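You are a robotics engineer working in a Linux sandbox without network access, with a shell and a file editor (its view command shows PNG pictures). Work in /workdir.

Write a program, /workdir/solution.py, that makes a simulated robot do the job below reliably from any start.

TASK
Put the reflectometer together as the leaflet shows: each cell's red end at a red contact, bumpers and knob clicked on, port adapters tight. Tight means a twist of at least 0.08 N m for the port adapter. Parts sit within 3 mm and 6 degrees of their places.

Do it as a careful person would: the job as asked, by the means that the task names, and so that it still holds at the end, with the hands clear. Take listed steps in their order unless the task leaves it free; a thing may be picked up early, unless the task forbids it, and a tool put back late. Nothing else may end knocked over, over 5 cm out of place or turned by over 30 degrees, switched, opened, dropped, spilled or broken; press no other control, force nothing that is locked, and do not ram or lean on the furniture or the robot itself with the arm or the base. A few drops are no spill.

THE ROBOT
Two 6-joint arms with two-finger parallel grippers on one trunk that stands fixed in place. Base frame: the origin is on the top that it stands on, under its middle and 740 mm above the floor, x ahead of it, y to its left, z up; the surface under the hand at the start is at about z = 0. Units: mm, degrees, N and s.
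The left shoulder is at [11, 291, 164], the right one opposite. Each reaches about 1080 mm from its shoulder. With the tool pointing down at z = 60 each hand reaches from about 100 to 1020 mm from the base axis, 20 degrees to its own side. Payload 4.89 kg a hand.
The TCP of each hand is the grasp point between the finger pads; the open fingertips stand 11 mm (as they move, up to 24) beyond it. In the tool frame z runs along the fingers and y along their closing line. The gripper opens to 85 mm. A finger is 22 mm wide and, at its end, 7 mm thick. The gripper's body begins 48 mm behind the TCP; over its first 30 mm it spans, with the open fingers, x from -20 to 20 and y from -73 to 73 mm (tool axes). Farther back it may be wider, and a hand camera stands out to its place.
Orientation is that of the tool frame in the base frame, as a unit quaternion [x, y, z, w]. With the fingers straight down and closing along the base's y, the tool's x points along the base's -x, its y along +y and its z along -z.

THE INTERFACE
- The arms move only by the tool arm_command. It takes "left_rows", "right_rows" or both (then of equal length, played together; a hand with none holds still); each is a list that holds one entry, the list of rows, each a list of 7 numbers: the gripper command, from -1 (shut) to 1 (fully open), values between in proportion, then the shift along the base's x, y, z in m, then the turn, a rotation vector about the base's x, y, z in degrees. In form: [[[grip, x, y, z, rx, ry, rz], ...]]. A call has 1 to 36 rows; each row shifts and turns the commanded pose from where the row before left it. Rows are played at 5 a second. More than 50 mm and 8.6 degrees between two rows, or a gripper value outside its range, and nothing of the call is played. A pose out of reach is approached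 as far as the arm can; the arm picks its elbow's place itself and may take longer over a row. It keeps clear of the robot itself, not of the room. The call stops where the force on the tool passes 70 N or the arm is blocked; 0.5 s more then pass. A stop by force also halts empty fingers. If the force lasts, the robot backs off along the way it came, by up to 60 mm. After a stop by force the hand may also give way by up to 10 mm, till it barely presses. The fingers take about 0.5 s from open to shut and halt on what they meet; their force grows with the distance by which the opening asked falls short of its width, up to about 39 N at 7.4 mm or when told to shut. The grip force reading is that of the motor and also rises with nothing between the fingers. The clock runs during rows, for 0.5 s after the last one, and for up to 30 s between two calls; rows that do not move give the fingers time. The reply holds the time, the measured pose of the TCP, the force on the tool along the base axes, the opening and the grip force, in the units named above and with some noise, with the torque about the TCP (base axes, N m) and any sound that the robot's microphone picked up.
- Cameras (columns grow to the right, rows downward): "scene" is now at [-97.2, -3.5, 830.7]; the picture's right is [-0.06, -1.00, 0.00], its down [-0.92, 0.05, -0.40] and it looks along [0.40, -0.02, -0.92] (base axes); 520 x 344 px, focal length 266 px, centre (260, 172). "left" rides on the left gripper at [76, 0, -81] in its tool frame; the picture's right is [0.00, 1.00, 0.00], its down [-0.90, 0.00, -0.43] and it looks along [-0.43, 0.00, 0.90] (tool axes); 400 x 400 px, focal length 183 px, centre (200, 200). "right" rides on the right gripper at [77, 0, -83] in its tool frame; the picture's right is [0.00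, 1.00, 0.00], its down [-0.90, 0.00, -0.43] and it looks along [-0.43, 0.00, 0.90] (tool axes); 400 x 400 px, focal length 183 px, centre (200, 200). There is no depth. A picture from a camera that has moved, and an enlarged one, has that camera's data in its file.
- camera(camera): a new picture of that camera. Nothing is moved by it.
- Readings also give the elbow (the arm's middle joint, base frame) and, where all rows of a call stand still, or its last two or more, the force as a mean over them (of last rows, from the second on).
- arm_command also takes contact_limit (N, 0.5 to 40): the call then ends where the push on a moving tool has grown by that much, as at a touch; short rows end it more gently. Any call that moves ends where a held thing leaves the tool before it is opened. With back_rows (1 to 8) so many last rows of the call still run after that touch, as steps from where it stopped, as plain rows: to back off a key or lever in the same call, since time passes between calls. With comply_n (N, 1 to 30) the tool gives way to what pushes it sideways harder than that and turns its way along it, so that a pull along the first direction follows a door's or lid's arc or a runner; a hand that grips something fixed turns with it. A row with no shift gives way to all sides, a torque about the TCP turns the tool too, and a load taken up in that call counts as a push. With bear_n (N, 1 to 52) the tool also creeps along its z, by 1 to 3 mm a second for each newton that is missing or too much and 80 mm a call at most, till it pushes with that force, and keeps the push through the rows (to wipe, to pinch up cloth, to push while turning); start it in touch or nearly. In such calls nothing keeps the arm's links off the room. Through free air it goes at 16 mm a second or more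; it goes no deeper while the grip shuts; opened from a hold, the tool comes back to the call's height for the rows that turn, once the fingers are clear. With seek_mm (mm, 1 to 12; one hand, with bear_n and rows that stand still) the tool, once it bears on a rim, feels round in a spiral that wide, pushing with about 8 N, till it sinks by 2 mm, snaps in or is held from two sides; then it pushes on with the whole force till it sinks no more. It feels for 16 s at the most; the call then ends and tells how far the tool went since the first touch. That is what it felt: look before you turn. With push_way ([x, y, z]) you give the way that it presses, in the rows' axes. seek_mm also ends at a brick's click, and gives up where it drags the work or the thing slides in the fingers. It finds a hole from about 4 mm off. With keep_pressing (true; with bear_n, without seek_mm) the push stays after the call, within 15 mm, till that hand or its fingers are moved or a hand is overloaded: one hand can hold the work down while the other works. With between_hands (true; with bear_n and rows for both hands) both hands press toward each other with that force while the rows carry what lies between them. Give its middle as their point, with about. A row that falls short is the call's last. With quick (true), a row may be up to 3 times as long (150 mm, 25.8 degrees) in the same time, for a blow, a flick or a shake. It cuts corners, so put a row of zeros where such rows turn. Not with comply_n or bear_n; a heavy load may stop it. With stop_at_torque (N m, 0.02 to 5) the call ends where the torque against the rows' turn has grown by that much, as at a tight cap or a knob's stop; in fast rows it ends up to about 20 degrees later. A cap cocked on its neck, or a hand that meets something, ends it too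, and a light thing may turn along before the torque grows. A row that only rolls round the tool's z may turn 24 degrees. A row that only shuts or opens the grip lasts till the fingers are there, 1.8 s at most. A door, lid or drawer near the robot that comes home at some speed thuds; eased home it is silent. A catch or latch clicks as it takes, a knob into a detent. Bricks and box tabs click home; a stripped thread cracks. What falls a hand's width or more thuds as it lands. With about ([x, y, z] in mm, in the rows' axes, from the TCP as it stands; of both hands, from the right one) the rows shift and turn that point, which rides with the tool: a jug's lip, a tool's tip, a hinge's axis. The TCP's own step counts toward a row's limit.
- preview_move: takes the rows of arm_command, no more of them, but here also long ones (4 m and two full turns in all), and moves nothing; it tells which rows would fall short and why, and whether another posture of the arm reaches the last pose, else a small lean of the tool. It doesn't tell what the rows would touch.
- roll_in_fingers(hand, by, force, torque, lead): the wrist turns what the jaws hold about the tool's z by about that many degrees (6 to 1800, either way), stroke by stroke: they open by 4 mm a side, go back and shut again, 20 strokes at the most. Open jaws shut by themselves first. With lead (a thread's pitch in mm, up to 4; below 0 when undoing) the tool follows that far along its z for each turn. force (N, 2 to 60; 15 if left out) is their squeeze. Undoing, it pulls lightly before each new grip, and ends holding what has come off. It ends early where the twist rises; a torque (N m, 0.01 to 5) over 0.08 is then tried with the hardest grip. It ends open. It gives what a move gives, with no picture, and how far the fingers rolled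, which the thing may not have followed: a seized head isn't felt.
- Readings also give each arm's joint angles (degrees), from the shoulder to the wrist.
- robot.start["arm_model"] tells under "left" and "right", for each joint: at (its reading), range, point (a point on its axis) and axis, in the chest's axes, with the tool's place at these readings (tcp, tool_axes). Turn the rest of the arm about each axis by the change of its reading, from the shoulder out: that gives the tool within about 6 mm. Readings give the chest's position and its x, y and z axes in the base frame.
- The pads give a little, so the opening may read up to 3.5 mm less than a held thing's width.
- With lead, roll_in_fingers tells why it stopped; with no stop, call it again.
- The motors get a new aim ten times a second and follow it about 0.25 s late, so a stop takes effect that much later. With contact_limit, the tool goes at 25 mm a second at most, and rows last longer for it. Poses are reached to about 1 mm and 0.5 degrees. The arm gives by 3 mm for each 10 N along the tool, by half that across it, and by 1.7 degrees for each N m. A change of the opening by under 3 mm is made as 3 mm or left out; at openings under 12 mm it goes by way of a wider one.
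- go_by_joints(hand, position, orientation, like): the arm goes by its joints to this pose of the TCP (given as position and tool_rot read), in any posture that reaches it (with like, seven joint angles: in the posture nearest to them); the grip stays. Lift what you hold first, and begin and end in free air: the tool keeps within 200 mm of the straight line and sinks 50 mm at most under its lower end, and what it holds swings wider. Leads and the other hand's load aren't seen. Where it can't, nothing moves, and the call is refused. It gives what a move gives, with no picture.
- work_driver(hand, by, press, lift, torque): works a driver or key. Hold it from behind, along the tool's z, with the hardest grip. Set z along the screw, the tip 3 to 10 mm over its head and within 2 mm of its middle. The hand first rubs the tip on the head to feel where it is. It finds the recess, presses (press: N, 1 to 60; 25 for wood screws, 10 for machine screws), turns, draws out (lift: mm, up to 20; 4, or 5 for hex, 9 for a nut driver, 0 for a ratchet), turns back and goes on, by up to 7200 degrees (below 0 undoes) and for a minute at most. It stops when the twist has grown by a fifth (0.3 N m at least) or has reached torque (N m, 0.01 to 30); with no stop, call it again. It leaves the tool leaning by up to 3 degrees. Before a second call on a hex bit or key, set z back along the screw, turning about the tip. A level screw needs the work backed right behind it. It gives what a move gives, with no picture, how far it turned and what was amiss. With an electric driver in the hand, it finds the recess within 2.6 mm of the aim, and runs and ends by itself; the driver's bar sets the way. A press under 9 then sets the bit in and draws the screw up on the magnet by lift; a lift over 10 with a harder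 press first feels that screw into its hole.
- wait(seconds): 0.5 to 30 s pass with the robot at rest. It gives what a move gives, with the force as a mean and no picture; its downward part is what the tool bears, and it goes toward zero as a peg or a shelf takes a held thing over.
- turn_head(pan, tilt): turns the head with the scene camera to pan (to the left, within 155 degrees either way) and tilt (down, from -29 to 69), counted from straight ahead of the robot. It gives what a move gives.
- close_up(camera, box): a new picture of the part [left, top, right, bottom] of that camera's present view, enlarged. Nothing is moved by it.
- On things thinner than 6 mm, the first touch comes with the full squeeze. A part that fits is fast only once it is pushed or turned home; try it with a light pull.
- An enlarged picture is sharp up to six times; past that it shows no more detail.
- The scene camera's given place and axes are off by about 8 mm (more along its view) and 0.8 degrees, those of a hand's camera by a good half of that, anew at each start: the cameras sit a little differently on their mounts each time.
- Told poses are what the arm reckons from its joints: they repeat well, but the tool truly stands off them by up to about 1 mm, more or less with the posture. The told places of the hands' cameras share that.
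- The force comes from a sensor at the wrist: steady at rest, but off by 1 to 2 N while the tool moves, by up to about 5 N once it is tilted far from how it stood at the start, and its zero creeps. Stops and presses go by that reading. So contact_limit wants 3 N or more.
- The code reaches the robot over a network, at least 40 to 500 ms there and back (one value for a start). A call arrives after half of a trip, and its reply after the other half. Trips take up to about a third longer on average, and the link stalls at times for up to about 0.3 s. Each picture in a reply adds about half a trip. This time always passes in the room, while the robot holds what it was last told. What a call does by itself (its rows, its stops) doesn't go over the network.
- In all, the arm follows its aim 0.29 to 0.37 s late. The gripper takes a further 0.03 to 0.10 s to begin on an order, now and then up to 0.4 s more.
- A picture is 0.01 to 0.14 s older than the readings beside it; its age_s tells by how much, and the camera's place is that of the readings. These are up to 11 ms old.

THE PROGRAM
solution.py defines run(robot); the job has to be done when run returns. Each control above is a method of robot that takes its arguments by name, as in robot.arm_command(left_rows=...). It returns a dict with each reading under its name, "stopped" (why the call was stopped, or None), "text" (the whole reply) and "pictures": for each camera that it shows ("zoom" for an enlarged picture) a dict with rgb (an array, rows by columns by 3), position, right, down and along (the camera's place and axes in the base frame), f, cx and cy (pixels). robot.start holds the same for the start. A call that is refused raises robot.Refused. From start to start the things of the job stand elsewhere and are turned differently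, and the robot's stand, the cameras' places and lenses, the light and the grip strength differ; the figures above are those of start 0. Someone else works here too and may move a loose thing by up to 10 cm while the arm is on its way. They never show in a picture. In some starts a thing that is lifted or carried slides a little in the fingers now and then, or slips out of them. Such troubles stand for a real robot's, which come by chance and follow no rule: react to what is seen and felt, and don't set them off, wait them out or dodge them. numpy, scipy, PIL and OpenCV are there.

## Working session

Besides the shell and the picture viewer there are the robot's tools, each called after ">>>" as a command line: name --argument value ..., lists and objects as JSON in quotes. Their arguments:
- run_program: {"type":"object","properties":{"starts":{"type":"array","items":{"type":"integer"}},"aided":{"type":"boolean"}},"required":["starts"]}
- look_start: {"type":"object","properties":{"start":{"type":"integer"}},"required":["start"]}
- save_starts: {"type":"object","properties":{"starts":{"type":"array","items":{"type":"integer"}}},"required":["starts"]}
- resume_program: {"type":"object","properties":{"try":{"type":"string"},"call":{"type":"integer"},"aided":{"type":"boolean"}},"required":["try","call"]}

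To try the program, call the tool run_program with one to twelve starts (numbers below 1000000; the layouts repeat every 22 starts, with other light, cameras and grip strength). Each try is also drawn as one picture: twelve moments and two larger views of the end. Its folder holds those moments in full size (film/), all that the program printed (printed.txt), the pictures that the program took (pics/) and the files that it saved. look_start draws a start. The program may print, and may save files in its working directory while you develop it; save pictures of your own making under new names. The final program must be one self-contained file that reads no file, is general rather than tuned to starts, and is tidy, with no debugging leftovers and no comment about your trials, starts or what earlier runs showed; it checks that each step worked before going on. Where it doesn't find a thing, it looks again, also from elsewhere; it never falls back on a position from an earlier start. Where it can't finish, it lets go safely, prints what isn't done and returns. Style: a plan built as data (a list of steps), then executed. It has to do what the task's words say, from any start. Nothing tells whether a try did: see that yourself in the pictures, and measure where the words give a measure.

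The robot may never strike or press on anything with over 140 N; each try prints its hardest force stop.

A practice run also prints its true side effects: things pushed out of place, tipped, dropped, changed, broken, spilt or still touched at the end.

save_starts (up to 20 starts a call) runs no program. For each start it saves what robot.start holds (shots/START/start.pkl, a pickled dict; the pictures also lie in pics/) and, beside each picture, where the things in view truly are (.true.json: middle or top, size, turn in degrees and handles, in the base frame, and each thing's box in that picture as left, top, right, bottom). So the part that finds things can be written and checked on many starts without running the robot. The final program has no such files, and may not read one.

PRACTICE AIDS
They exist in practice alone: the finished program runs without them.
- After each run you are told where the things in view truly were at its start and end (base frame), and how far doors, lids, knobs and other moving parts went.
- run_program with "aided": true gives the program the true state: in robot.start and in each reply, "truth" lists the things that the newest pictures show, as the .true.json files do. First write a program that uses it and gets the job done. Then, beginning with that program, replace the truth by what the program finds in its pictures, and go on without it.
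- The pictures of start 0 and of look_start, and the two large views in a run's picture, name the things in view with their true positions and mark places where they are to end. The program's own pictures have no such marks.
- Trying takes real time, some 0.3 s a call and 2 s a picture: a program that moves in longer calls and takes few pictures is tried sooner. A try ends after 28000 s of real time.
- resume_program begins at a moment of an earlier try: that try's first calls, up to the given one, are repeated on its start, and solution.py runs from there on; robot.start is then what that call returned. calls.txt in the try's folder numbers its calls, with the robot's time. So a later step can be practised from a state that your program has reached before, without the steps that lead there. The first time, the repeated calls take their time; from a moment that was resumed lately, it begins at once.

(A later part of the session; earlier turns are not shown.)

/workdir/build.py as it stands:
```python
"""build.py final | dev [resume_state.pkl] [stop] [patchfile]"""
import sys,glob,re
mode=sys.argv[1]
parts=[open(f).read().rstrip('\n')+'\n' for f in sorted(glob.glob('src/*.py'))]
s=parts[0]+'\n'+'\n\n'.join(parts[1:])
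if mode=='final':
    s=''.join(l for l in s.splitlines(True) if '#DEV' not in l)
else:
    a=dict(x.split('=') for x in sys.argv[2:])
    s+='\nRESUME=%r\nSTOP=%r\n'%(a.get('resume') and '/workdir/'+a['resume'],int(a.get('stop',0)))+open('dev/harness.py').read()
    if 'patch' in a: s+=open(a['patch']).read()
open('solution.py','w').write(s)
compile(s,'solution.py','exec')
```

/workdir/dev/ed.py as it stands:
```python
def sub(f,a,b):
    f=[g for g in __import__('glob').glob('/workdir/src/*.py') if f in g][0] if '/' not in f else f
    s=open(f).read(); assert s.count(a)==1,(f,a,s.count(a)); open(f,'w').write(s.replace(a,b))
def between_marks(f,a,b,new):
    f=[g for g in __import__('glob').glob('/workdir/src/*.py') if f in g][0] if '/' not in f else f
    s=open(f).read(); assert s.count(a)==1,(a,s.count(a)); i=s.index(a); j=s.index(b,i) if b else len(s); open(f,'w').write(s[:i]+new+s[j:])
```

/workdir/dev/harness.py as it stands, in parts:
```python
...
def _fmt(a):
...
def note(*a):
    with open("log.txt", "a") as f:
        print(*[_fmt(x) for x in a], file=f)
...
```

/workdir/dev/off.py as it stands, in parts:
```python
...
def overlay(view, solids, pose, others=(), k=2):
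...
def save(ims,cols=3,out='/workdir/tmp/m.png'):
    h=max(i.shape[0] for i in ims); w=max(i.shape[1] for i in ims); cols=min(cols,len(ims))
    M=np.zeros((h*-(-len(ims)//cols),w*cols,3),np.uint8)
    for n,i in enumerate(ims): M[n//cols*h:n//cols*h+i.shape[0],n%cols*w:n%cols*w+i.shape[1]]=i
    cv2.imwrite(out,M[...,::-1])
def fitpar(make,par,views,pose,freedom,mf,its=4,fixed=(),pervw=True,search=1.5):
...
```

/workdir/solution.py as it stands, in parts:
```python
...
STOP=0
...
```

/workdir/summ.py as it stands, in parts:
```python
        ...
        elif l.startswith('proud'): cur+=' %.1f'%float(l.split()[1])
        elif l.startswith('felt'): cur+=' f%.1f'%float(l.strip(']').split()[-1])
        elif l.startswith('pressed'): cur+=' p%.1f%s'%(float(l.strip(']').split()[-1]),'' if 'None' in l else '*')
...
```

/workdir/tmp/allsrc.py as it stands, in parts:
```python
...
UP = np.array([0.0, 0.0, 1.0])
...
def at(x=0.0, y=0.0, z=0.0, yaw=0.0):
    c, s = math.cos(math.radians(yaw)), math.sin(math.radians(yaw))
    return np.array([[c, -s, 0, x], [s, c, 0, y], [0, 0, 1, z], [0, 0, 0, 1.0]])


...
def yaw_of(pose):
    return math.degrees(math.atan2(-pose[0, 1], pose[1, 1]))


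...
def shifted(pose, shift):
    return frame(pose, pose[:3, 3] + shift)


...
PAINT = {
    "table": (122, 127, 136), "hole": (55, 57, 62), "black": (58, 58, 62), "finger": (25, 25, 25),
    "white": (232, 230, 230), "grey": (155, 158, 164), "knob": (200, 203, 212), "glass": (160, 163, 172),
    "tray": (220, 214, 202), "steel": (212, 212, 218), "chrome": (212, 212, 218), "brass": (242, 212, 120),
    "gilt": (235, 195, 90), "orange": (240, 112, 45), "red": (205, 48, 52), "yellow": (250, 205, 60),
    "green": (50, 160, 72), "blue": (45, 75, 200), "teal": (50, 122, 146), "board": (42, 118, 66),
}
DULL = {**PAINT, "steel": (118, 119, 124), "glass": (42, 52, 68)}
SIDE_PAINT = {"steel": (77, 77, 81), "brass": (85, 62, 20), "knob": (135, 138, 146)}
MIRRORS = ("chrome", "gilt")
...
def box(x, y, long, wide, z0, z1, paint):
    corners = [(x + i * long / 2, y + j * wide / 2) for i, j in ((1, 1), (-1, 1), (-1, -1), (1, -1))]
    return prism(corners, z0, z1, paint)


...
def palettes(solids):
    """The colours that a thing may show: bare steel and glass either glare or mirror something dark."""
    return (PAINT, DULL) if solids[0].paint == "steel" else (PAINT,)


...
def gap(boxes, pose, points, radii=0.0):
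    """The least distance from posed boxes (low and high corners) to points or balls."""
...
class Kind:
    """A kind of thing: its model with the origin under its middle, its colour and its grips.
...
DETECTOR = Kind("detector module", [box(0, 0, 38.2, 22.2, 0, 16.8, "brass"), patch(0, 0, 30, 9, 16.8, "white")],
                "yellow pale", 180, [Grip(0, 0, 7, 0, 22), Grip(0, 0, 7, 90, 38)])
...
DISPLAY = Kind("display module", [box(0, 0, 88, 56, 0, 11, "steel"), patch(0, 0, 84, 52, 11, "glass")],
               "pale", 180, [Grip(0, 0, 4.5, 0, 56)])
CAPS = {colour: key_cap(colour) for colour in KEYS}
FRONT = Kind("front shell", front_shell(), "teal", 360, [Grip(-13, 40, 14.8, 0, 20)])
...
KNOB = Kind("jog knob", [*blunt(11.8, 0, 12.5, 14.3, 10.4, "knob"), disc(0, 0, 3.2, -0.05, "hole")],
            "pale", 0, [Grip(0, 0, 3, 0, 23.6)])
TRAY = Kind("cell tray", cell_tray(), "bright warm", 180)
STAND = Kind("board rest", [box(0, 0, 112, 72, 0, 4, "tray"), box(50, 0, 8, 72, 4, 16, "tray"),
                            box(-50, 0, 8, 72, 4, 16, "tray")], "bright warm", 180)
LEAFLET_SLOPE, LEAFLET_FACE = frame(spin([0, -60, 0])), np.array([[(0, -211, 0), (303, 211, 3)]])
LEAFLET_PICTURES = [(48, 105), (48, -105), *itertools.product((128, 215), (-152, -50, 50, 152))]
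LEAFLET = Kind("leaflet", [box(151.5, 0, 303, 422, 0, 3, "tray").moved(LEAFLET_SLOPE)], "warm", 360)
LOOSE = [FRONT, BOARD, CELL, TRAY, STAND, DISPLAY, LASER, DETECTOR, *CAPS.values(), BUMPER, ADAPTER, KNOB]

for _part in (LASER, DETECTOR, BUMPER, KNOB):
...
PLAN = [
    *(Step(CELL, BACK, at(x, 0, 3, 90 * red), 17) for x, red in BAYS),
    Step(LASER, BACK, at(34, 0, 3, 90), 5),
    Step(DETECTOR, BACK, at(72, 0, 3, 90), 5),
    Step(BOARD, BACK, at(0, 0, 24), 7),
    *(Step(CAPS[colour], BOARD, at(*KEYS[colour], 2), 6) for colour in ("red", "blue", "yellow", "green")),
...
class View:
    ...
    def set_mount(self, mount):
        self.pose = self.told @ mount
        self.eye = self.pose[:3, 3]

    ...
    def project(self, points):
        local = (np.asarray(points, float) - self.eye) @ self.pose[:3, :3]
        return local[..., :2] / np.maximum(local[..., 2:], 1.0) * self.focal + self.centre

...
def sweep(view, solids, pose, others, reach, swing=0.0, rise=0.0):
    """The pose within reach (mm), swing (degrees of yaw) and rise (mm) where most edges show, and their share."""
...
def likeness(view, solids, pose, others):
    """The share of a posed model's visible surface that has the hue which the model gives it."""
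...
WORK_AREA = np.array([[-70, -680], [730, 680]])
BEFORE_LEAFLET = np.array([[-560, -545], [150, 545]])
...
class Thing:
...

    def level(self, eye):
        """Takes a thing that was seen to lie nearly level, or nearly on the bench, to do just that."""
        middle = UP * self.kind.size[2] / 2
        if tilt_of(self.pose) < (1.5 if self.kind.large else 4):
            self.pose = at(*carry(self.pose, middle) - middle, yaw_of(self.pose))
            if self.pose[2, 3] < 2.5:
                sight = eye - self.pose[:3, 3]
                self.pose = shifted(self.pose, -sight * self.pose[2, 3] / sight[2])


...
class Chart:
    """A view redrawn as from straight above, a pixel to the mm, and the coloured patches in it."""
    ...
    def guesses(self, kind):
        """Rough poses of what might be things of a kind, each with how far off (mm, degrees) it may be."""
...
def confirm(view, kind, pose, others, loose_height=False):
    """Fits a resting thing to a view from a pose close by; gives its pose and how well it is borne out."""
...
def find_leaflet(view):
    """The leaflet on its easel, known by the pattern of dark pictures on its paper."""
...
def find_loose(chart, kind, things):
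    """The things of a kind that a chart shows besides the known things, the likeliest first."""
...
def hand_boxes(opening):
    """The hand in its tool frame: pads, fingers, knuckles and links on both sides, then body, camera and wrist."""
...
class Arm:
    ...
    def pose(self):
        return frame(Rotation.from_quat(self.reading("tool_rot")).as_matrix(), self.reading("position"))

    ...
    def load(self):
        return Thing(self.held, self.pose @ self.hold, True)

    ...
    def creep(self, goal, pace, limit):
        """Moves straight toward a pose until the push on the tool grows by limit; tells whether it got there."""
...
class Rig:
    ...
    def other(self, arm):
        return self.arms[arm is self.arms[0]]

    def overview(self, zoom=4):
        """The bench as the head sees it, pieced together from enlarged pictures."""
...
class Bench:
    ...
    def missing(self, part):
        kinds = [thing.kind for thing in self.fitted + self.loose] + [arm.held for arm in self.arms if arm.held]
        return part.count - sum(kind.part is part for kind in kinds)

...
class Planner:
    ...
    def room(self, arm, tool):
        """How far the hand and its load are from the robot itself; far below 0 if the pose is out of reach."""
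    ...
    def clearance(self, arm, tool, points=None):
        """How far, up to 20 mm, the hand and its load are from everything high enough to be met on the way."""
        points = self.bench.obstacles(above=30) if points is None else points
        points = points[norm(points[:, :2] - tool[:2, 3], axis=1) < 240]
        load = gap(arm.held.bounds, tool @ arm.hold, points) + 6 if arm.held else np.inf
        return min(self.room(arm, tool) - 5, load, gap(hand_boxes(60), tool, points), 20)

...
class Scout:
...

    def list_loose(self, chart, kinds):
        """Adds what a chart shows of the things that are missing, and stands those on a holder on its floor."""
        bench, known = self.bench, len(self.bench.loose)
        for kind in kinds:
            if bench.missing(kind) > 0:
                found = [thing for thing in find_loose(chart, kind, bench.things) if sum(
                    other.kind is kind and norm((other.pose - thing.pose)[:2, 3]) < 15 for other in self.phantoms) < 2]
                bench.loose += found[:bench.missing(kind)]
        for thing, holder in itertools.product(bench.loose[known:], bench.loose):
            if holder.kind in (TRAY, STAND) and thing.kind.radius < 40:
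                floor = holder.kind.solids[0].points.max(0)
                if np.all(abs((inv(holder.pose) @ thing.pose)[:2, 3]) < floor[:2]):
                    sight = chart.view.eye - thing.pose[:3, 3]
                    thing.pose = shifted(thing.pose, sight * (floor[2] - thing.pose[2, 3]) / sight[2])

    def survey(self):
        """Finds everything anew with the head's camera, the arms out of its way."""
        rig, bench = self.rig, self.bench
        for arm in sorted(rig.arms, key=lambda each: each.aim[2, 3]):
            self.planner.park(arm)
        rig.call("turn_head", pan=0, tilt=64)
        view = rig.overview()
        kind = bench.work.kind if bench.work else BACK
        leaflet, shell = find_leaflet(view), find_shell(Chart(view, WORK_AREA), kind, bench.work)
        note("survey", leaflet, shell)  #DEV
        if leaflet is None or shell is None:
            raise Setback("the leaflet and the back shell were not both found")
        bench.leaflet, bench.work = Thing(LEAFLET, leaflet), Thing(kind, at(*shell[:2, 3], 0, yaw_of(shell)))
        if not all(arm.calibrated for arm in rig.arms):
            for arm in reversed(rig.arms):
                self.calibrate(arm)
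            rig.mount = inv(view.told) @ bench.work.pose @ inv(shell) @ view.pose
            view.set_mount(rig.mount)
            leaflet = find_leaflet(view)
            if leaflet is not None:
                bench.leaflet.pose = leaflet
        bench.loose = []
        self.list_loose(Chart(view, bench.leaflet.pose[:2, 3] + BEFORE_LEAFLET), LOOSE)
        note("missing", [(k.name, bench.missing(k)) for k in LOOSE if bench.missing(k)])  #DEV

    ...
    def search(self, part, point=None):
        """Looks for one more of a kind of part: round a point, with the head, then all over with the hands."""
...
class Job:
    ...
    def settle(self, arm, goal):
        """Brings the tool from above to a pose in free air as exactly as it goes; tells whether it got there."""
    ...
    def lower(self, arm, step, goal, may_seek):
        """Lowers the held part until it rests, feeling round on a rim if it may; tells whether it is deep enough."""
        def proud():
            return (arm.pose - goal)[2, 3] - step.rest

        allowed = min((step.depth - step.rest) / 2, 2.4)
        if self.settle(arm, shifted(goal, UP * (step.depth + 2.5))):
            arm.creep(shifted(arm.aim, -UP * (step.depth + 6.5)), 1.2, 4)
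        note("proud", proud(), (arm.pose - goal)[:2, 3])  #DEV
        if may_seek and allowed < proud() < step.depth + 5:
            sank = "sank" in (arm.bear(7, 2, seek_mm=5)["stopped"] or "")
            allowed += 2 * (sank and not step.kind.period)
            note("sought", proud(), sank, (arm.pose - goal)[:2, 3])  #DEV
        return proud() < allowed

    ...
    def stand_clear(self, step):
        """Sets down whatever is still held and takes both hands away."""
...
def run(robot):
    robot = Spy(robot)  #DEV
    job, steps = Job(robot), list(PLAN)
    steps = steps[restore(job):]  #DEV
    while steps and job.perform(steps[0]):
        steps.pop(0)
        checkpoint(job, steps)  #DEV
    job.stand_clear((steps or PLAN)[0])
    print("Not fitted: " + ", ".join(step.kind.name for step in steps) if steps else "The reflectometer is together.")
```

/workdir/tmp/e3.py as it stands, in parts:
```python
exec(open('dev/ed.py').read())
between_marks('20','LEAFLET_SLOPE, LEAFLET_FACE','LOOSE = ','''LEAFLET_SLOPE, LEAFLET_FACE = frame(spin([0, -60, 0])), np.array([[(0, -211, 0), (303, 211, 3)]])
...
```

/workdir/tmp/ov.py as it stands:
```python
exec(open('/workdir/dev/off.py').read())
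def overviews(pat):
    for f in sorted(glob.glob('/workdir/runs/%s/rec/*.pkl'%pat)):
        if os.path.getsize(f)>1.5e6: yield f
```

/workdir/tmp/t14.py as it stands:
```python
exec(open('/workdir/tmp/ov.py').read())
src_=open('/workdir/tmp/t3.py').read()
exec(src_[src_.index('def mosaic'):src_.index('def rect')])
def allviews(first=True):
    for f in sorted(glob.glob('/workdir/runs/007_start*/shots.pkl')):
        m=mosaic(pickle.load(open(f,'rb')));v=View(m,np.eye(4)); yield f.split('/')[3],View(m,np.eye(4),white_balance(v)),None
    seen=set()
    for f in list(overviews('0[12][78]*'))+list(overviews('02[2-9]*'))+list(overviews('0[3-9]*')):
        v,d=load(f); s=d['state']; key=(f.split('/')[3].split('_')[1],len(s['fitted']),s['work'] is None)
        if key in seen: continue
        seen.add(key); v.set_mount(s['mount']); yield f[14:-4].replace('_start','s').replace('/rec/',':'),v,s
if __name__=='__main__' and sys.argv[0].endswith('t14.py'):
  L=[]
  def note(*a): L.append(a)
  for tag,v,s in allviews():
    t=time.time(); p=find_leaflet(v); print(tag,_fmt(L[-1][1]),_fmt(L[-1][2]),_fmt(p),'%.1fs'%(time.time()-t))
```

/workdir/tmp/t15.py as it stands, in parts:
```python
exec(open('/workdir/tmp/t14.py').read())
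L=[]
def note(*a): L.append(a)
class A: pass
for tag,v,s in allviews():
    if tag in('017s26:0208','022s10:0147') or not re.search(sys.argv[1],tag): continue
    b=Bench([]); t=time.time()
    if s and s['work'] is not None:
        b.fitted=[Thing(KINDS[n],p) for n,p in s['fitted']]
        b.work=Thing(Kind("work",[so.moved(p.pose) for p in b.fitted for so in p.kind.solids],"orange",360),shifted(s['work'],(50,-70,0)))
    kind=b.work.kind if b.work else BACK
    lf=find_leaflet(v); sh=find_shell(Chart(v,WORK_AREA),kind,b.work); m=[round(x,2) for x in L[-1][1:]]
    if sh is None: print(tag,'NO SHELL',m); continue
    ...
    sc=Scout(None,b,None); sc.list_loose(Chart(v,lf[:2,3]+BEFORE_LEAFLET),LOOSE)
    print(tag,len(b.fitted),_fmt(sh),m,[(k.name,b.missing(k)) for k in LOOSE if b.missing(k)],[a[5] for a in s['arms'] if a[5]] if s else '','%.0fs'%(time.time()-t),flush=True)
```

```bash
cd /workdir && head -c 600 runs/018_start8/calls.txt; ls runs/018_start8 runs/018_start8/film; cat > tmp/t16.py <<'E'
exec(open('/workdir/tmp/t14.py').read())
def crop(f,pt,half=90,k=1):
    v,d=load('/workdir/runs/%s.pkl'%f); v.set_mount(d['state']['mount'])
    c=v.project(pt).astype(int); im=np.clip(v.rgb[c[1]-half:c[1]+half,c[0]-half:c[0]+half],0,255).astype(np.uint8)
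    return cv2.resize(im,(360,360),interpolation=cv2.INTER_CUBIC)
E
grep -h "truly, at the start" -r runs/018_start{31,6,5,0,1}/*.txt | head -3; grep -h "^sighted detector\|^sighted blue\|^sighted front" runs/018_start{31,6,5,0,1}/log.txt | cut -c1-90;  grep -h "^sighted display\|^examined" runs/022_start12/log.txt | cut -c1-90
```

```text
1 8.2 s arm_command
2 12.9 s arm_command
3 21.1 s arm_command
4 22.6 s arm_command
5 24.0 s turn_head
6 24.3 s camera
7 24.8 s close_up
8 25.2 s close_up
9 25.6 s close_up
10 26.0 s close_up
11 26.4 s close_up
12 26.8 s close_up
13 40.7 s arm_command
14 43.8 s arm_command
15 44.1 s close_up
16 49.5 s arm_command
17 49.8 s close_up
18 55.1 s arm_command
19 55.4 s close_up
20 64.6 s arm_command
21 68.3 s arm_command
22 76.6 s arm_command
23 78.7 s arm_command
24 79.0 s close_up
25 84.3 s arm_command
26 84.5 s close_up
27 89.9 s arm_command
28 90.1 s close_up
29 120.5 s preview_move
30 123.5 s arruns/018_start8:
calls.txt
film
film.png
fit
log.txt
pics
printed.txt
rec
solution.py
state_02.pkl
state_03.pkl
state_04.pkl
state_05.pkl
state_06.pkl
state_07.pkl
state_08.pkl
state_09.pkl
state_10.pkl
state_11.pkl
state_12.pkl
state_13.pkl
state_14.pkl
state_15.pkl
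state_16.pkl
state_17.pkl
state_18.pkl
state_19.pkl
state_20.pkl

runs/018_start8/film:
00_0s.png
01_55s.png
02_127s.png
03_211s.png
04_299s.png
05_418s.png
06_519s.png
07_724s.png
08_992s.png
09_1196s.png
10_1450s.png
11_1614s.png
sighted detector module <333.22 -459.70 0.00 y157.05 t0.00> 1.00 off [0.22 0.74 0.00]
sighted blue key cap <150.66 -489.41 0.00 y90.00 t0.00> 0.81 off [0.52 0.47 0.00]
sighted blue key cap <370.19 -320.42 -0.32 y89.82 t0.18> 0.66 off [-0.33 0.12 0.00]
sighted front shell <233.49 235.71 -0.40 y128.33 t0.00> 0.80 off [1.40 0.43 -3.60]
sighted detector module <295.96 -556.95 0.00 y119.95 t0.00> 1.00 off [0.29 0.33 0.00]
sighted blue key cap <172.24 -493.72 0.00 y126.87 t0.00> 0.75 off [1.54 2.13 0.00]
sighted blue key cap <189.13 101.07 -0.14 y127.05 t0.03> 0.74 off [-0.82 0.37 0.00]
sighted front shell <86.61 186.87 -0.25 y-130.92 t0.00> 0.77 off [-2.07 -1.80 2.50]
sighted front shell <91.33 185.31 -0.24 y-132.72 t0.00> 0.77 off [-0.23 -0.13 -0.19]
sighted detector module <292.99 -367.26 0.00 y108.24 t0.00> 1.00 off [-0.01 -0.70 0.00]
sighted detector module <292.10 -298.88 0.00 y21.42 t0.00> 1.00 off [-4.22 -0.24 0.00]
sighted blue key cap <252.93 -467.11 0.00 y135.00 t0.00> 0.71 off [-5.50 1.42 0.00]
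sighted blue key cap <190.61 -159.87 0.13 y134.77 t0.18> 0.71 off [-0.22 -0.43 -0.00]
sighted front shell <157.39 264.87 0.09 y175.86 t0.00> 0.63 off [3.13 0.08 -1.37]
sighted front shell <205.53 176.32 -0.19 y168.28 t0.00> 0.64 off [0.41 0.36 0.02]
sighted detector module <147.50 -268.46 0.00 y82.84 t0.00> 1.00 off [-4.17 0.85 0.00]
sighted detector module <147.50 -268.46 0.00 y82.84 t0.00> 0.00 off [0.00 0.00 0.00]
sighted detector module <153.72 -364.53 0.00 y89.08 t0.00> 1.00 off [-1.89 0.71 0.00]
sighted detector module <153.65 -364.47 0.00 y89.11 t0.00> 0.80 off [-0.08 -0.00 0.00]
sighted detector module <170.09 -160.20 -0.21 y89.03 t0.24> 1.00 off [0.91 0.22 -0.00]
sighted blue key cap <475.17 -79.53 0.00 y180.00 t0.00> 0.87 off [1.38 -2.79 0.00]
sighted front shell <222.56 435.91 0.42 y-67.43 t0.00> 0.59 off [-0.61 -1.21 0.88]
examined cell 0 <93.09 43.01 -0.39 y139.93 t0.30>
examined display module 0 <346.72 -103.44 -0.15 y102.80 t0.47>
sighted display module <346.33 -103.50 0.00 y102.84 t0.00> 0.98 off [-0.41 -0.10 0.00]
examined display module 0 <343.85 -104.14 -0.89 y101.23 t0.63>
sighted display module <343.95 -103.94 -0.00 y101.28 t0.00> 0.97 off [0.06 0.09 0.00]
```

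View /workdir/runs/018_start8/film.png

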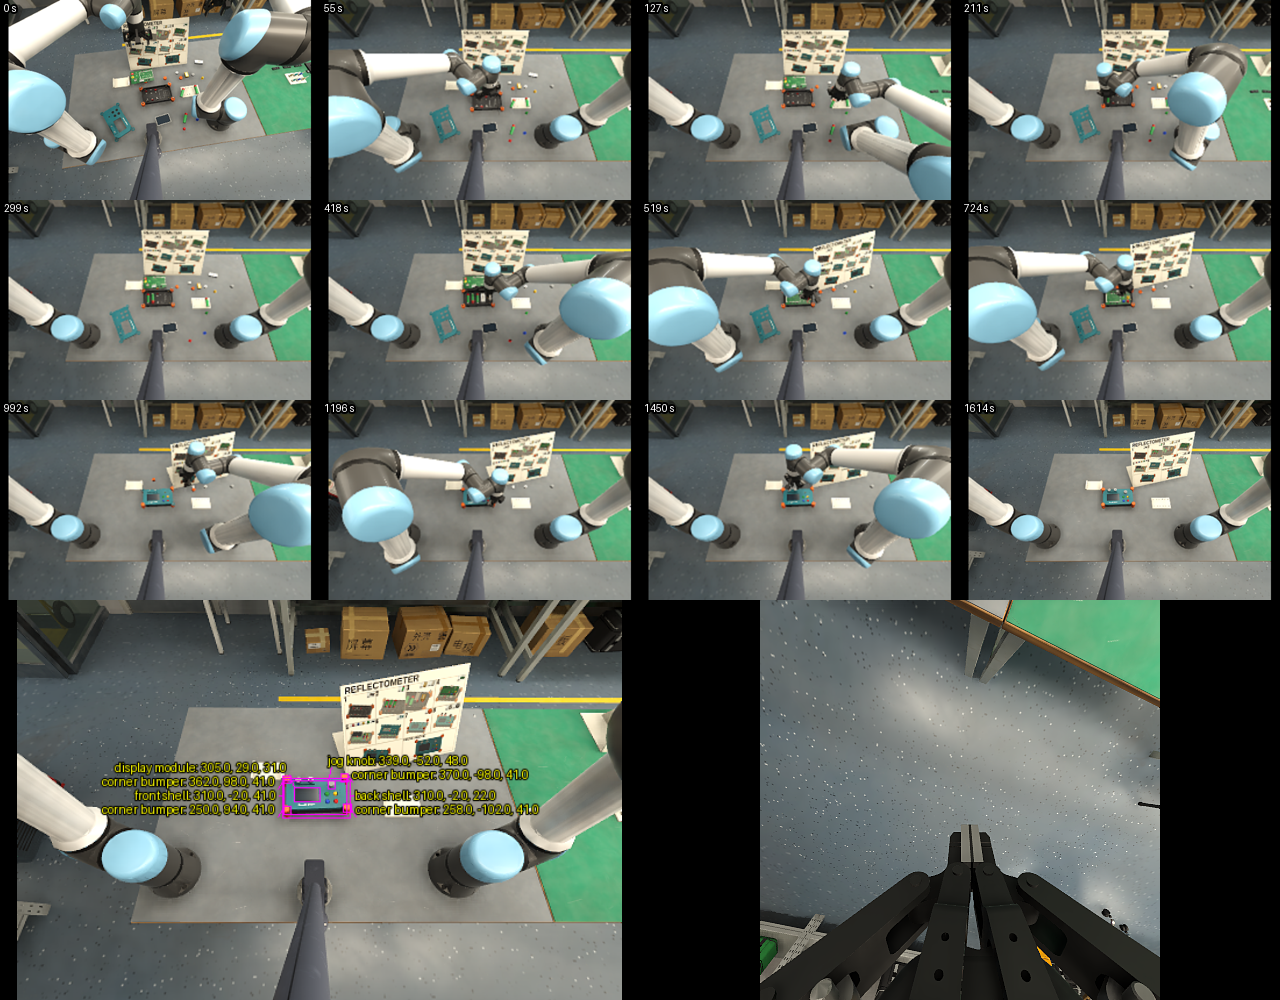

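```bash
cd /workdir && X='^trim|lim5' W=150 ./st 018_start8 6 30;  X='^trim|lim5' W=150 ./st 018_start8 7 14
```

```text
=== step 6 keypad board call 162 cpu 95.46
pick keypad board <438.08 23.21 16.62 y93.40 t1.14> right grip(7,41,y90,w30) 0 True 3.00 [39.58 540.51 43.08 -36.18 0.02 -0.01] room 131.89
#164 t431 r17  [465.0 25.5 117.9] F [-0.1 0.3 -0.8] o 38.90 0.20  
sighted keypad board <438.11 23.12 15.40 y93.36 t0.26> 0.91 off [0.03 -0.09 -1.22] @0165
pick keypad board <438.11 23.12 15.40 y93.36 t0.26> right grip(7,41,y90,w30) 0 True 2.51 [39.36 543.86 42.51 -36.00 0.00 -0.00] room 132.50
#167 t436 r7  [396.6 27.6 83.8] F [0.5 0.1 -0.2] o 38.90 0.00  
again keypad board <438.12 23.05 15.27 y93.38 t0.41> 0.72 off [0.01 -0.07 -0.13] @0168
#170 t441 r10 lim4 [397.0 27.6 42.4] F [0.1 0.7 -0.7] o 38.90 0.00  
#171 t442 r1  [396.9 27.7 42.0] F [0.5 0.8 0.5] o 29.90 32.70  
#173 t450 r33  [352.9 -7.3 84.7] F [0.2 0.5 -1.5] o 29.90 32.70  
work <310.48 -1.57 -0.24 y-87.89 t0.04> 0.66 666 @0174
in hand keypad board 0.68 327 [0.84 -0.62 0.89] [0.09 -0.63 -0.16] @0175
#180 t464 r12 lim4 [350.7 -7.6 50.8] F [-0.5 0.6 1.0] o 29.90 32.60 row 12  TOUCH 
proud -0.87 [0.32 0.10]
in hand keypad board 0.75 316 [0.03 0.19 -0.31] [0.20 0.02 -0.14] @0181
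misfit [0.27 -0.29 0.39]
#182 t465 r1  [350.6 -7.6 50.8] F [0.2 0.0 -0.2] o 34.00 0.00  
#183 t467 r5  [350.2 -7.9 89.4] F [0.3 0.8 -1.1] o 34.00 0.00  
work <310.40 -1.45 -0.27 y-87.86 t0.02> 0.76 370 @0184
inspect keypad board <0.43 0.51 -0.14 y-0.06 t0.42> 0.73 439 likeness 0.92 @0185
=== step 7 red key cap call 185 cpu 99.30
=== step 7 red key cap call 185 cpu 99.30
pick red key cap <32.68 -193.76 0.00 y135.00 t0.00> left grip(0,0,y0,w14) 0 True 6.95 [-79.97 599.48 29.99 4.97 0.00 0.00] room 72.63
#186 t477 r36  [178.1 -864.1 229.5] F [0.3 0.6 -0.7] o 34.00 0.10  
#187 t483 r21  [-298.3 -693.0 301.2] F [-0.2 0.1 -1.0] o 34.00 0.10  
#189 t492 l36  [512.7 742.6 247.0] F [1.0 0.4 0.3] o 22.80 0.00  
#190 t500 l36  [56.2 -260.1 139.2] F [1.2 0.0 0.5] o 22.80 0.10  
#191 t502 l7  [50.9 -260.5 88.4] F [1.3 0.3 0.9] o 22.80 0.00  
sighted red key cap <31.93 -195.31 0.00 y135.00 t0.00> 0.74 off [-0.75 -1.55 0.00] @0192
pick red key cap <31.93 -195.31 0.00 y135.00 t0.00> left grip(0,0,y0,w14) 0 True 2.30 [-80.06 601.10 29.99 5.06 0.00 0.00] room 73.93
#194 t505 l6  [32.2 -195.8 88.8] F [1.4 0.2 0.6] o 22.80 0.00  
again red key cap <31.83 -195.32 0.44 y135.00 t0.00> 0.94 off [-0.09 -0.01 0.44] @0195
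#197 t511 l10 lim4 [32.1 -195.3 28.7] F [1.4 0.7 0.5] o 22.80 0.10  
#198 t512 l1  [32.1 -195.3 28.8] F [1.1 0.6 1.0] o 14.00 32.40  
#200 t519 l24  [280.1 -67.0 91.5] F [0.7 0.7 0.1] o 14.00 33.10  
```

```bash
cd /workdir && cat >> tmp/t16.py <<'E'
cases=[('018_start31/rec/0127',DETECTOR,at(333.2,-459.7,0,157)),('018_start5/rec/0158',DETECTOR,at(296,-557,0,120)),('018_start6/rec/0156',DETECTOR,at(293,-367.3,0,108)),
 ('022_start12/rec/0199',DISPLAY,at(346.3,-103.5,0,102.8)),('018_start1/rec/0427',FRONT,at(222.5,435.9,0,-67.4)),('018_start0/rec/0669',KNOB,None),('022_start11/rec/0199',STAND,at(400,262,0,90)),('018_start31/rec/0127',CAPS['blue'],at(150.7,-489.4,0,0))]
ims=[]
for f,k,p in cases:
    v,d=load('/workdir/runs/%s.pkl'%f); v.set_mount(d['state']['mount'])
    if p is None:
        l=[l for l in open('/workdir/runs/018_start0/log.txt') if l.startswith('sighted jog')][0]; p=at(*map(float,re.search(r'<(\S+) (\S+)',l).groups()))
    print(f,k.name)
    ch=Chart(v,np.add(p[:2,3],[[-150],[150]]))
    print('  guesses',[(_fmt(g[0]),g[2]) for g in ch.guesses(k) if norm((g[0]-p)[:2,3])<30])
    q,s=sweep(v,k.solids,p,(),25 if k is STAND else 6,k.period and 6); q,m=confirm(v,k,q,()); print('  sweep %.2f merit %.2f like %.2f'%(s,m,likeness(v,k.solids,q,())),_fmt(q))
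    im=overlay(v,k.solids,q,(),3); c=(v.project(p[:3,3])*3).astype(int); h=int(max(k.radius*5.5,110))
    ims.append(cv2.resize(im[c[1]-h:c[1]+h,c[0]-h:c[0]+h],(400,400),interpolation=cv2.INTER_AREA))
save(ims,4)
E
python3 tmp/t16.py
```

```text
018_start31/rec/0127 detector module
  guesses [('<328.05 -453.77 0.00 y157.38 t0.00>', 25), ('<334.63 -460.20 0.00 y156.80 t0.00>', 25), ('<316.99 -438.28 0.00 y17.93 t0.00>', 25)]
  sweep 0.39 merit 0.43 like 0.99 <333.02 -458.11 0.00 y156.38 t0.00>
018_start5/rec/0158 detector module
  guesses []
  sweep 0.01 merit 0.02 like 0.30 <295.79 -551.18 0.00 y122.99 t0.00>
018_start6/rec/0156 detector module
  guesses []
  sweep 0.00 merit 0.00 like 0.22 <293.00 -367.30 0.00 y108.00 t0.00>
022_start12/rec/0199 display module
  guesses [('<354.86 -129.53 0.00 y13.24 t0.00>', np.float64(11.504474832710557)), ('<337.58 -99.72 0.00 y103.54 t0.00>', 90)]
  sweep 0.48 merit 0.86 like 1.00 <348.70 -101.66 0.00 y103.71 t0.00>
018_start1/rec/0427 front shell
  guesses []
  sweep 0.54 merit 0.57 like 0.96 <221.94 437.43 0.00 y-66.62 t0.00>
018_start0/rec/0669 jog knob
  guesses [('<114.45 -678.88 0.00 y158.20 t0.00>', 0)]
  sweep 0.46 merit 0.54 like 1.00 <113.72 -676.96 0.00 y-0.00 t0.00>
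022_start11/rec/0199 board rest
  guesses [('<413.50 266.00 0.00 y90.00 t0.00>', np.float64(9.012626521891645))]
  sweep 0.39 merit 0.41 like 1.00 <414.77 266.33 0.00 y89.88 t0.00>
018_start31/rec/0127 blue key cap
  guesses []
  sweep 0.03 merit 0.00 like 0.97 <156.70 -492.40 0.00 y-0.00 t0.00>
```

View /workdir/tmp/m.png

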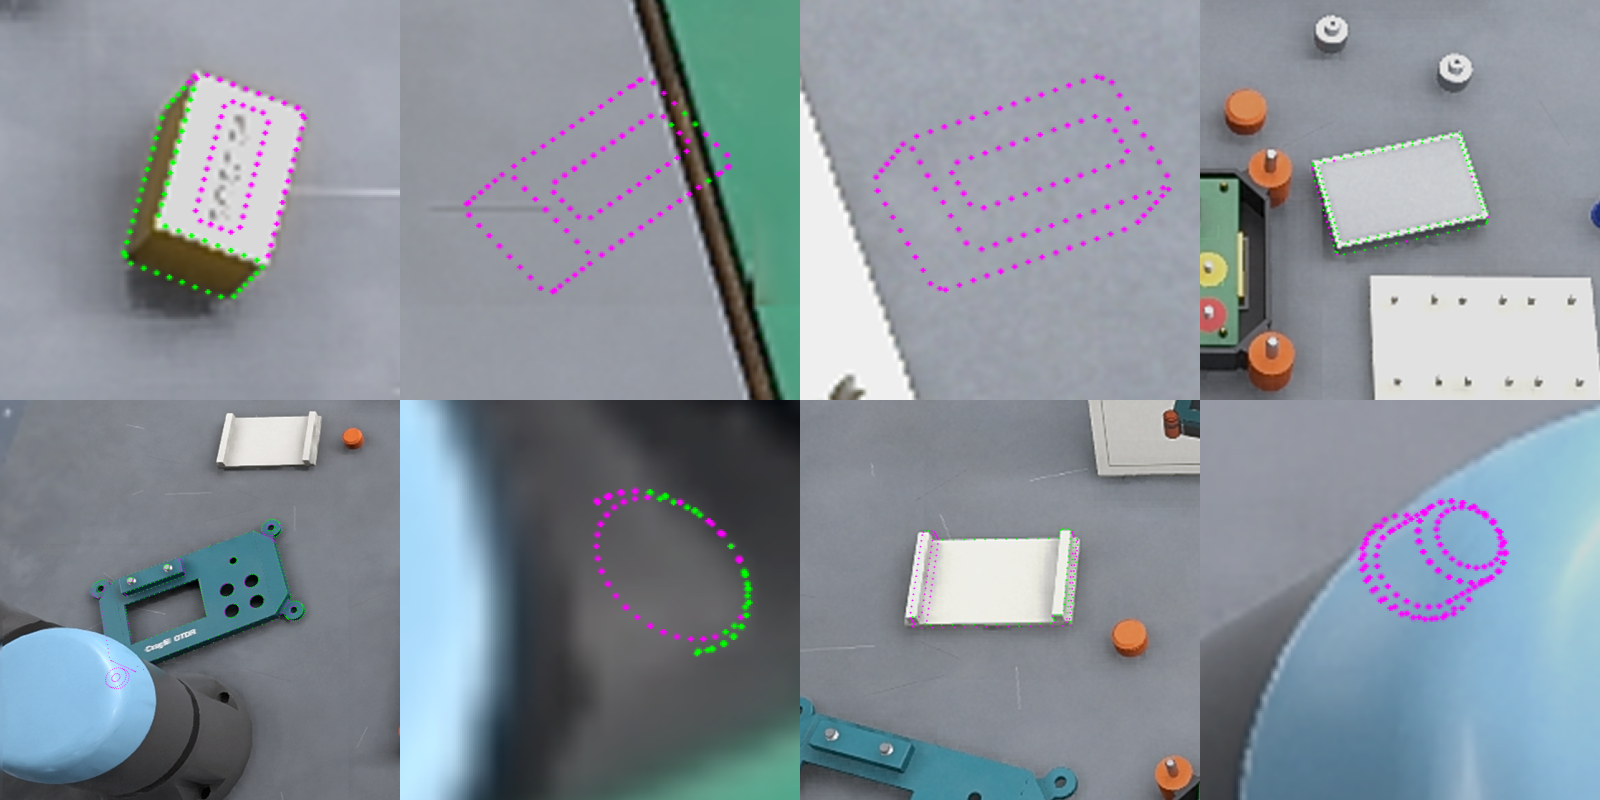

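```bash
cd /workdir && cat > tmp/t17.py <<'E'
exec(open('/workdir/tmp/ov.py').read())
def make(p): return [box(0,0,p['L'],p['W'],0,p['h'],'tray'),box(p['x'],0,p['w'],p['W2'],p['h'],p['H'],'tray'),box(-p['x'],0,p['w'],p['W2'],p['h'],p['H'],'tray')]
par=dict(L=124,W=72,h=4,x=56,w=8,W2=72,H=15)
ims=[]
for f,p in [('022_start11/rec/0199',at(414,272,0,90)),('018_start1/rec/0427',None),('022_start12/rec/0199',None),('018_start8/rec/0520',None)]:
    v,d=load('/workdir/runs/%s.pkl'%f); v.set_mount(d['state']['mount'])
    if p is None:
        p=[g[0] for g in Chart(v,WORK_AREA).guesses(STAND) if g[0][1,3]>100 and 380<g[0][0,3]<450][0]
    p,s=sweep(v,make(par),p,(),15,5)
    q,p,_=fitpar(make,par,[v],p,np.array([5,5,0,0,0,3]),np.zeros(6),6,search=2.5)
    im=overlay(v,make(q),p,(),3); c=(v.project(p[:3,3])*3).astype(int); h=330
    ims.append(im[c[1]-h//2-40:c[1]+h//2+40,c[0]-h:c[0]+h])
save(ims,2)
E
python3 tmp/t17.py
```

```text
support 0.46 177 pose [414.98 264.89   0.  ] 89.97 0.0 mount [-17.79  -1.49   7.02] [0.   0.51 1.05]
L=124.02?, W=71.40?, h=4.24?, x=55.36?, w=7.66?, W2=71.62?, H=14.63?
support 0.41 172 pose [433.87 388.86   0.  ] 91.77 0.0 mount [  9.81 -18.87   2.94] [-0.  -0.1 -0.2]
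L=124.00?, W=71.39?, h=4.15?, x=56.87?, w=8.18?, W2=71.57?, H=14.89?
support 0.54 178 pose [423.4  331.76   0.  ] 101.15 0.0 mount [0.89 0.19 3.69] [-0.   -0.31 -0.62]
L=124.63?, W=72.26?, h=4.27?, x=54.74?, w=7.87?, W2=72.07?, H=15.05?
support 0.44 178 pose [417.88 168.16   0.  ] 89.95 0.0 mount [14.03  6.84 -8.32] [-0.    0.03  0.07]
L=124.00?, W=72.23?, h=4.23?, x=55.25?, w=7.89?, W2=72.13?, H=14.75?
```

```bash
cd /workdir && cat > tmp/e4.py <<'E'
exec(open('dev/ed.py').read())
between_marks('20','STAND = Kind(','LEAFLET_SLOPE,','''STAND = Kind("board rest", [box(0, 0, 124, 72, 0, 4, "tray"), *(box(x, 0, 8, 72, 4, 15, "tray") for x in (55.5, -55.5))],
             "bright warm", 180)
''')
sub('20','''"warm", 360)
LOOSE''','''"warm", 360)
LEAFLET.cloud = LEAFLET.cloud * [0.85, 1.07, 1.04] - [3, 0, 0]  # Its light easel gets a wider berth.
LOOSE''')
sub('10','DULL = {**PAINT, "steel": (118, 119, 124), "glass": (42, 52, 68)}','OTHER_LIGHT = {**PAINT, "steel": (118, 119, 124), "glass": (42, 52, 68), "brass": PAINT["white"]}')
sub('10','''bare steel and glass either glare or mirror something dark."""
    return (PAINT, DULL) if solids[0].paint == "steel" else (PAINT,)''','''bare metal and glass may glare or not."""
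    return (PAINT, OTHER_LIGHT) if solids[0].paint in ("steel", "brass") else (PAINT,)''')
sub('10','"knob": (135, 138, 146)}','"knob": (135, 138, 146), "tray": (140, 136, 128)}')
sub('55','''        return min(self.room(arm, tool) - 5, load, gap(hand_boxes(60), tool, points), 20)''','''        short_of_easel = (self.bench.leaflet.pose - tool)[0, 3] + 140 if self.bench.leaflet else np.inf
        return min(self.room(arm, tool) - 5, load, gap(hand_boxes(60), tool, points), short_of_easel, 20)''')
E
python3 tmp/e4.py && python3 build.py dev && sed -i "s/    print(tag,len(b.fitted),_fmt(sh),m,/    print(tag,len(b.fitted),[round(max([a[4] for a in L if a[1:2]==(k.name,) and a[0]=='  candidate']+[0]),2) for k in (TRAY,STAND,DETECTOR,DISPLAY)],/; s/    b=Bench(\[\]); t=time.time()/    b=Bench([]); t=time.time(); L.clear()/; s/a\[1:2\]==(k.name,) and a\[0\]=='  candidate'/a[0]=='  candidate' and a[1]==k.name/" tmp/t15.py && (timeout 570 python3 tmp/t15.py '018' > tmp/o1.txt & timeout 570 python3 tmp/t15.py '022|007' > tmp/o2.txt; wait; cat tmp/o1.txt tmp/o2.txt)
```

```text
018s0:0013 1 [0.37, 0.34, 0.85, 0.63] [('cell tray', 1), ('board rest', 1), ('blue key cap', 1)] [] 24s
018s0:0127 4 [0.78, 0.25, 0.99, 0.98] [('board rest', 1), ('jog knob', 1)] [] 17s
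018s0:0669 19 [0.77, 0.5, 0, 0] [('board rest', 1), ('jog knob', 1)] [] 14s
018s1:0427 12 [0.76, 0.49, 0, 0] [('front shell', 1), ('board rest', 1)] [] 11s
018s29:0012 1 [0.64, 0.29, 0.96, 0.52] [('board rest', 1)] [] 23s
018s31:0012 1 [0.7, 0.31, 0.99, 0.77] [('board rest', 1), ('blue key cap', 1)] [] 21s
018s31:0127 5 [0.77, 0.23, 1.0, 0.87] [('board rest', 1), ('blue key cap', 1)] [] 18s
018s31:0241 8 [0.76, 0.56, 0, 0.86] [('blue key cap', 1)] [] 13s
018s5:0158 5 [0.75, 0.63, 0.34, 0.97] [('detector module', 1)] [] 19s
018s6:0013 1 [0.7, 0.23, 0.92, 0.82] [('board rest', 1)] [] 23s
018s6:0156 5 [0.86, 0.26, 0.96, 0.85] [('board rest', 1)] [] 22s
018s8:0012 1 [0.75, 0.54, 0.99, 0.98] [('corner bumper', 2)] [] 25s
018s8:0051 1 [0.73, 0.58, 0.99, 0.98] [('cell', 1), ('corner bumper', 2)] ['cell'] 28s
018s8:0520 16 [0.78, 0.57, 0, 0] [] [] 14s
007_start1 1 [0.62, 0.18, 0.89, 0.84] [('board rest', 1)]  24s
007_start24 1 [0.94, 0.52, 1.0, 0.87] []  16s
007_start26 1 [0.68, 0.55, 0.99, 0.76] []  25s
007_start29 1 [0.65, 0.24, 0.92, 0.52] [('board rest', 1)]  27s
007_start31 1 [0.7, 0.27, 0.99, 0.79] [('board rest', 1), ('blue key cap', 1)]  23s
007_start5 1 [0.71, 0.62, 0.99, 0.97] []  21s
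007_start6 1 [0.88, 0.28, 0.98, 0.83] [('board rest', 1), ('blue key cap', 1)]  28s
007_start8 1 [0.73, 0.55, 0.99, 0.98] [('corner bumper', 2)]  24s
022s10:0012 1 [0.79, 0.69, 0.96, 0.83] [('yellow key cap', 1)] [] 21s
022s10:0050 1 [0.82, 0.25, 0.98, 0.93] [('cell', 1), ('board rest', 1)] ['cell'] 24s
022s11:0012 1 [0.86, 0.56, 0.99, 0.85] [] [] 19s
022s11:0199 7 [0.84, 0.58, 0, 0.88] [] [] 12s
022s11:0340 13 [0.84, 0.58, 0, 0] [] [] 14s
022s12:0011 1 [0.78, 0.74, 1.0, 0.35] [('display module', 1)] [] 15s
022s12:0199 7 [0.74, 0.58, 0, 0.86] [] [] 11s
022s12:0313 11 [0.74, 0.56, 0, 0.85] [] [] 12s
022s12:0395 13 [0.75, 0.57, 0, 0] [] [] 10s
022s13:0011 1 [0.73, 0.3, 0.79, 0.61] [('board rest', 1)] [] 17s
```

```bash
cd /workdir && cat > tmp/e5.py <<'E'
exec(open('dev/ed.py').read())
sub('58','''        bench.loose = []
        self.list_loose(Chart(view, bench.leaflet.pose[:2, 3] + BEFORE_LEAFLET), LOOSE)
''','''        earlier, bench.loose = bench.loose, []
        self.list_loose(Chart(view, bench.leaflet.pose[:2, 3] + BEFORE_LEAFLET))
        for thing in earlier:
            if bench.missing(thing.kind.part) > 0 and not thing.count_in(bench.loose):
                bench.loose.append(thing)
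''')
between_marks('58','    def list_loose(','            if holder.kind in','''    def list_loose(self, chart):
        """Lists what a chart shows of the things that are missing, and stands those on a holder on its floor."""
        bench = self.bench
        for kind in LOOSE:
            if bench.missing(kind) > 0:
                found = [thing for thing in find_loose(chart, kind, bench.things) if thing.count_in(self.phantoms) < 2]
                bench.loose += found[:bench.missing(kind)]
        for thing, holder in itertools.product(bench.loose, repeat=2):
''')
sub('40','    def level(self, eye):','''    def count_in(self, things):
        """How many of the things are this part at this place."""
        return sum(other.kind.part is self.kind.part and norm((other.pose - self.pose)[:2, 3]) < 15 for other in things)

    def level(self, eye):''')
E
python3 tmp/e5.py; X='^trim|lim5|^mark' W=150 ./st 022_start11 4 32;  X='^trim|lim5|^mark|fallen' W=190 ./st 022_start12 11 60 | grep -v "^#.* [rl][0-9]*  \["
```

```text
=== step 4 laser module call 95 cpu 31.30
pick laser module <150.11 -273.49 0.00 y73.87 t0.00> left grip(0,0,y0,w26) lie 0 True 16.99 [-71.58 686.43 30.57 -34.56 0.00 0.00] room 55.19
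#96 t250 r36  [32.8 -873.5 250.7] F [0.6 0.3 -0.6] o 22.60 0.00  
#97 t254 r13  [-298.0 -692.9 299.7] F [0.4 0.1 -0.7] o 22.60 0.00  
#99 t264 l36  [572.0 583.4 180.7] F [0.0 0.3 0.1] o 35.50 0.10  
#100 t272 l35  [143.6 -296.3 82.9] F [0.5 0.0 0.3] o 35.50 0.00  
sighted laser module <150.61 -273.48 0.00 y73.63 t0.00> 0.82 off [0.50 0.01 0.00] @0101
pick laser module <150.61 -273.48 0.00 y73.63 t0.00> left grip(0,0,y0,w26) lie 0 True 12.19 [-71.54 686.48 30.57 -34.84 0.00 0.00] room 55.23
#103 t275 l4  [151.2 -273.8 83.1] F [0.3 -0.1 0.3] o 35.50 0.10  
again laser module <150.57 -273.50 -0.15 y73.65 t0.00> 0.71 off [-0.04 -0.02 -0.15] @0104
#106 t282 l10 lim4 [151.0 -273.7 30.3] F [0.9 0.3 1.1] o 35.50 0.00  
#107 t283 l1  [150.9 -273.6 30.2] F [0.8 0.0 1.0] o 0.00 28.10  
#108 t285 l1  [150.9 -273.6 30.2] F [0.6 0.1 1.0] o 34.70 0.00  
SETBACK the fingers shut to 0.0 mm on the laser module
pick laser module <150.58 -273.45 0.00 y73.65 t0.00> left grip(0,0,y90,w60) lie 0 True 13.09 [-71.54 686.45 25.70 -124.82 0.00 0.00] room 42.18
#110 t291 l22  [84.2 -255.0 83.6] F [1.7 -0.4 0.4] o 68.60 0.00  
sighted laser module <140.08 -278.12 0.00 y68.86 t0.00> 0.00 off [-10.50 -4.67 0.00] @0111
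SETBACK the laser module does not lie as it seemed to
#112 t300 l36  [538.0 666.1 237.7] F [1.0 -0.8 0.2] o 68.60 0.10  
#113 t309 l36  [-296.5 692.6 301.6] F [0.4 0.2 0.4] o 68.60 0.00  
#115 t318 r36  [270.6 -273.5 209.7] F [0.6 -0.2 -0.4] o 85.00 0.10  
#116 t319 r1  [270.8 -273.6 209.7] F [0.4 -0.1 -0.4] o 85.00 0.10  
spots [218.60 -343.35 0.00] [220.09 -343.52 12.00] [97.50 -385.08 12.00] [327.00 -176.50 12.00] [97.54 -351.29 12.00]
#119 t325 r11  [245.5 -334.0 105.9] F [1.1 0.2 0.3] o 85.00 0.10  
#121 t328 r5  [270.7 -324.3 106.1] F [0.1 -0.1 -0.1] o 85.00 0.10  
fallen? 0 <219.09 -343.05 0.47 y84.11 t0.87> 1.00 1.00 1.00
fallen? 0 <219.11 -343.02 0.49 y84.10 t0.79> 1.00 1.00 1.00
fallen? 0 <219.09 -343.05 0.47 y84.11 t0.87> 1.00 1.00 1.00
fallen? 2 <219.12 -343.06 0.47 y84.10 t0.76> 1.00 1.00 1.00
fallen? 2 <219.10 -342.95 0.53 y84.10 t1.05> 1.00 1.00 1.00
fallen? 2 <219.05 -342.51 0.79 y84.08 t2.80> 1.00 1.00 1.00
fallen? 3 <226.35 -336.71 40.89 y-5.94 t5.79> 0.82 1.00 0.82
=== step 11 display module call 304 cpu 93.98
survey <499.33 41.17 0.00 y-0.00 t0.00> <295.62 70.33 -0.20 y-89.81 t0.00>
missing [('board rest' 1) ('display module' 1)]
spots [346.29 -103.70 0.00] [253.00 -4.50 12.00] [353.05 7.04 12.00] [296.71 -10.41 12.00]
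examined display module 0 <346.72 -103.44 -0.15 y102.80 t0.47> @0320 @0322
pick display module <346.74 -103.40 0.00 y102.80 t0.00> left grip(0,0,y0,w56) lie 0 True 2.32 [-48.31 581.56 24.08 -28.89 0.00 0.00] room 142.60
sighted display module <346.33 -103.50 0.00 y102.84 t0.00> 0.98 off [-0.41 -0.10 0.00] @0325
pick display module <346.33 -103.50 0.00 y102.84 t0.00> left grip(0,0,y0,w56) lie 0 True 2.29 [-48.35 581.45 24.08 -28.81 0.00 0.00] room 142.57
again display module <346.39 -103.44 -0.14 y102.84 t0.00> 0.87 off [0.06 0.06 -0.14] @0328
#330 t727 l10 lim4 [345.7 -104.2 24.2] F [-0.4 0.3 -0.2] o 65.40 0.00  
SETBACK the display module slipped out of the fingers
spots [344.08 -103.87 0.00] [288.00 -1.50 12.00]
examined display module 0 <343.85 -104.14 -0.89 y101.23 t0.63> @0339 @0341
pick display module <343.90 -104.03 -0.00 y101.23 t0.00> left grip(0,0,y0,w56) lie 0 True 3.69 [-48.56 580.74 24.08 -30.21 0.00 0.00] room 142.88
sighted display module <343.95 -103.94 -0.00 y101.28 t0.00> 0.97 off [0.06 0.09 0.00] @0344
pick display module <343.95 -103.94 -0.00 y101.28 t0.00> left grip(0,0,y0,w56) lie 0 True 3.47 [-48.55 580.68 24.08 -30.17 0.00 0.00] room 142.86
again display module <343.89 -104.01 0.11 y101.24 t0.00> 0.87 off [-0.07 -0.06 0.11] @0347
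#349 t767 l10 lim4 [344.1 -104.4 24.7] F [-0.3 0.0 0.0] o 65.40 0.00  
work <294.37 69.75 0.05 y-90.44 t0.03> 0.60 846 @0353
in hand display module 1.00 128 [0.23 -0.86 -0.03] [0.01 -0.13 0.11] @0354
#358 t784 l8 lim4 [291.4 101.3 50.4] F [-0.6 -0.4 0.7] o 55.90 39.60 row 8  TOUCH 
proud -0.52 [0.28 0.13]
in hand display module 0.96 97 [-0.04 -0.23 -0.01] [0.01 -0.32 0.03] @0359
misfit [0.01 -0.51 0.38]
work <294.17 69.69 0.03 y-90.41 t0.07> 0.65 1374 @0362
inspect display module <0.31 -0.31 -0.05 y0.05 t0.17> 0.84 likeness 1.00 @0363
=== step 12 front shell call 363 cpu 142.41
```

```bash
cd /workdir && cat > tmp/e6.py <<'E'
exec(open('dev/ed.py').read())
sub('60','''        if self.settle(arm, shifted(goal, UP * (step.depth + 2.5))):
            arm.creep(shifted(arm.aim, -UP * (step.depth + 6.5)), 1.2, 4)
''','''        if (self.settle(arm, shifted(goal, UP * (step.depth + 2.5)))
                and arm.creep(shifted(arm.aim, -UP * (step.depth + 8)), 1.2, 4)):
            note("proud", -9.9)  #DEV
            return False
''')
sub('60','''    job.stand_clear((steps or PLAN)[0])
''','''    job.stand_clear((steps or PLAN)[0])
    last_look(job)  #DEV
''')
open('dev/harness.py','a').write('''def last_look(job):
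    if job.bench.leaflet and not STOP:
        v = job.rig.overview()
        p = find_leaflet(v)
        note("END leaflet", "GONE" if p is None else "%.0f %.0f" % (p[0, 3], yaw_of(p)))
''')
s=open('summ.py').read()
s=s.replace("        elif l.startswith('felt')","        elif l.startswith('sought'): cur+='~%.1f'%float(l.split()[1])\n        elif l.startswith('END'): cur+=' '+l\n        elif l.startswith('examined'): cur+=' E'+re.search(r' (\\d) <',l).group(1)\n        elif l.startswith('spots'): cur+=' L'\n        elif l.startswith('felt')")
open('summ.py','w').write(s)
E
python3 tmp/e6.py; python3 build.py dev; python3 summ.py 022_start12
```

```text
022_start12 1: DOWN -0.2 | 2: X L E0 -0.0 | 3: -0.5 | 4: 0.3 | 5: 0.1 | 6: -0.9 | 7: -0.3 | 8: -0.6 | 9: DOWN -0.0 | 10: <0.71 x0.6 y-0.1 z-1.8 p2.8> -0.4 | 11: L E0 SLIP L E0 -0.5 | 12: 0.8 | 13: 0.1 f2.1 p0.9* | 14: -0.1 f2.0 p0.9* | 15: 10.9~2.8 f2.0 p0.8* | 16: 5.6~-1.5 f2.2 p1.0* | 17: 0.3 R f0.5 | 18: 0.5 R f-0.4 | 19: -0.3 f1.4 p0.3* | 20:
```

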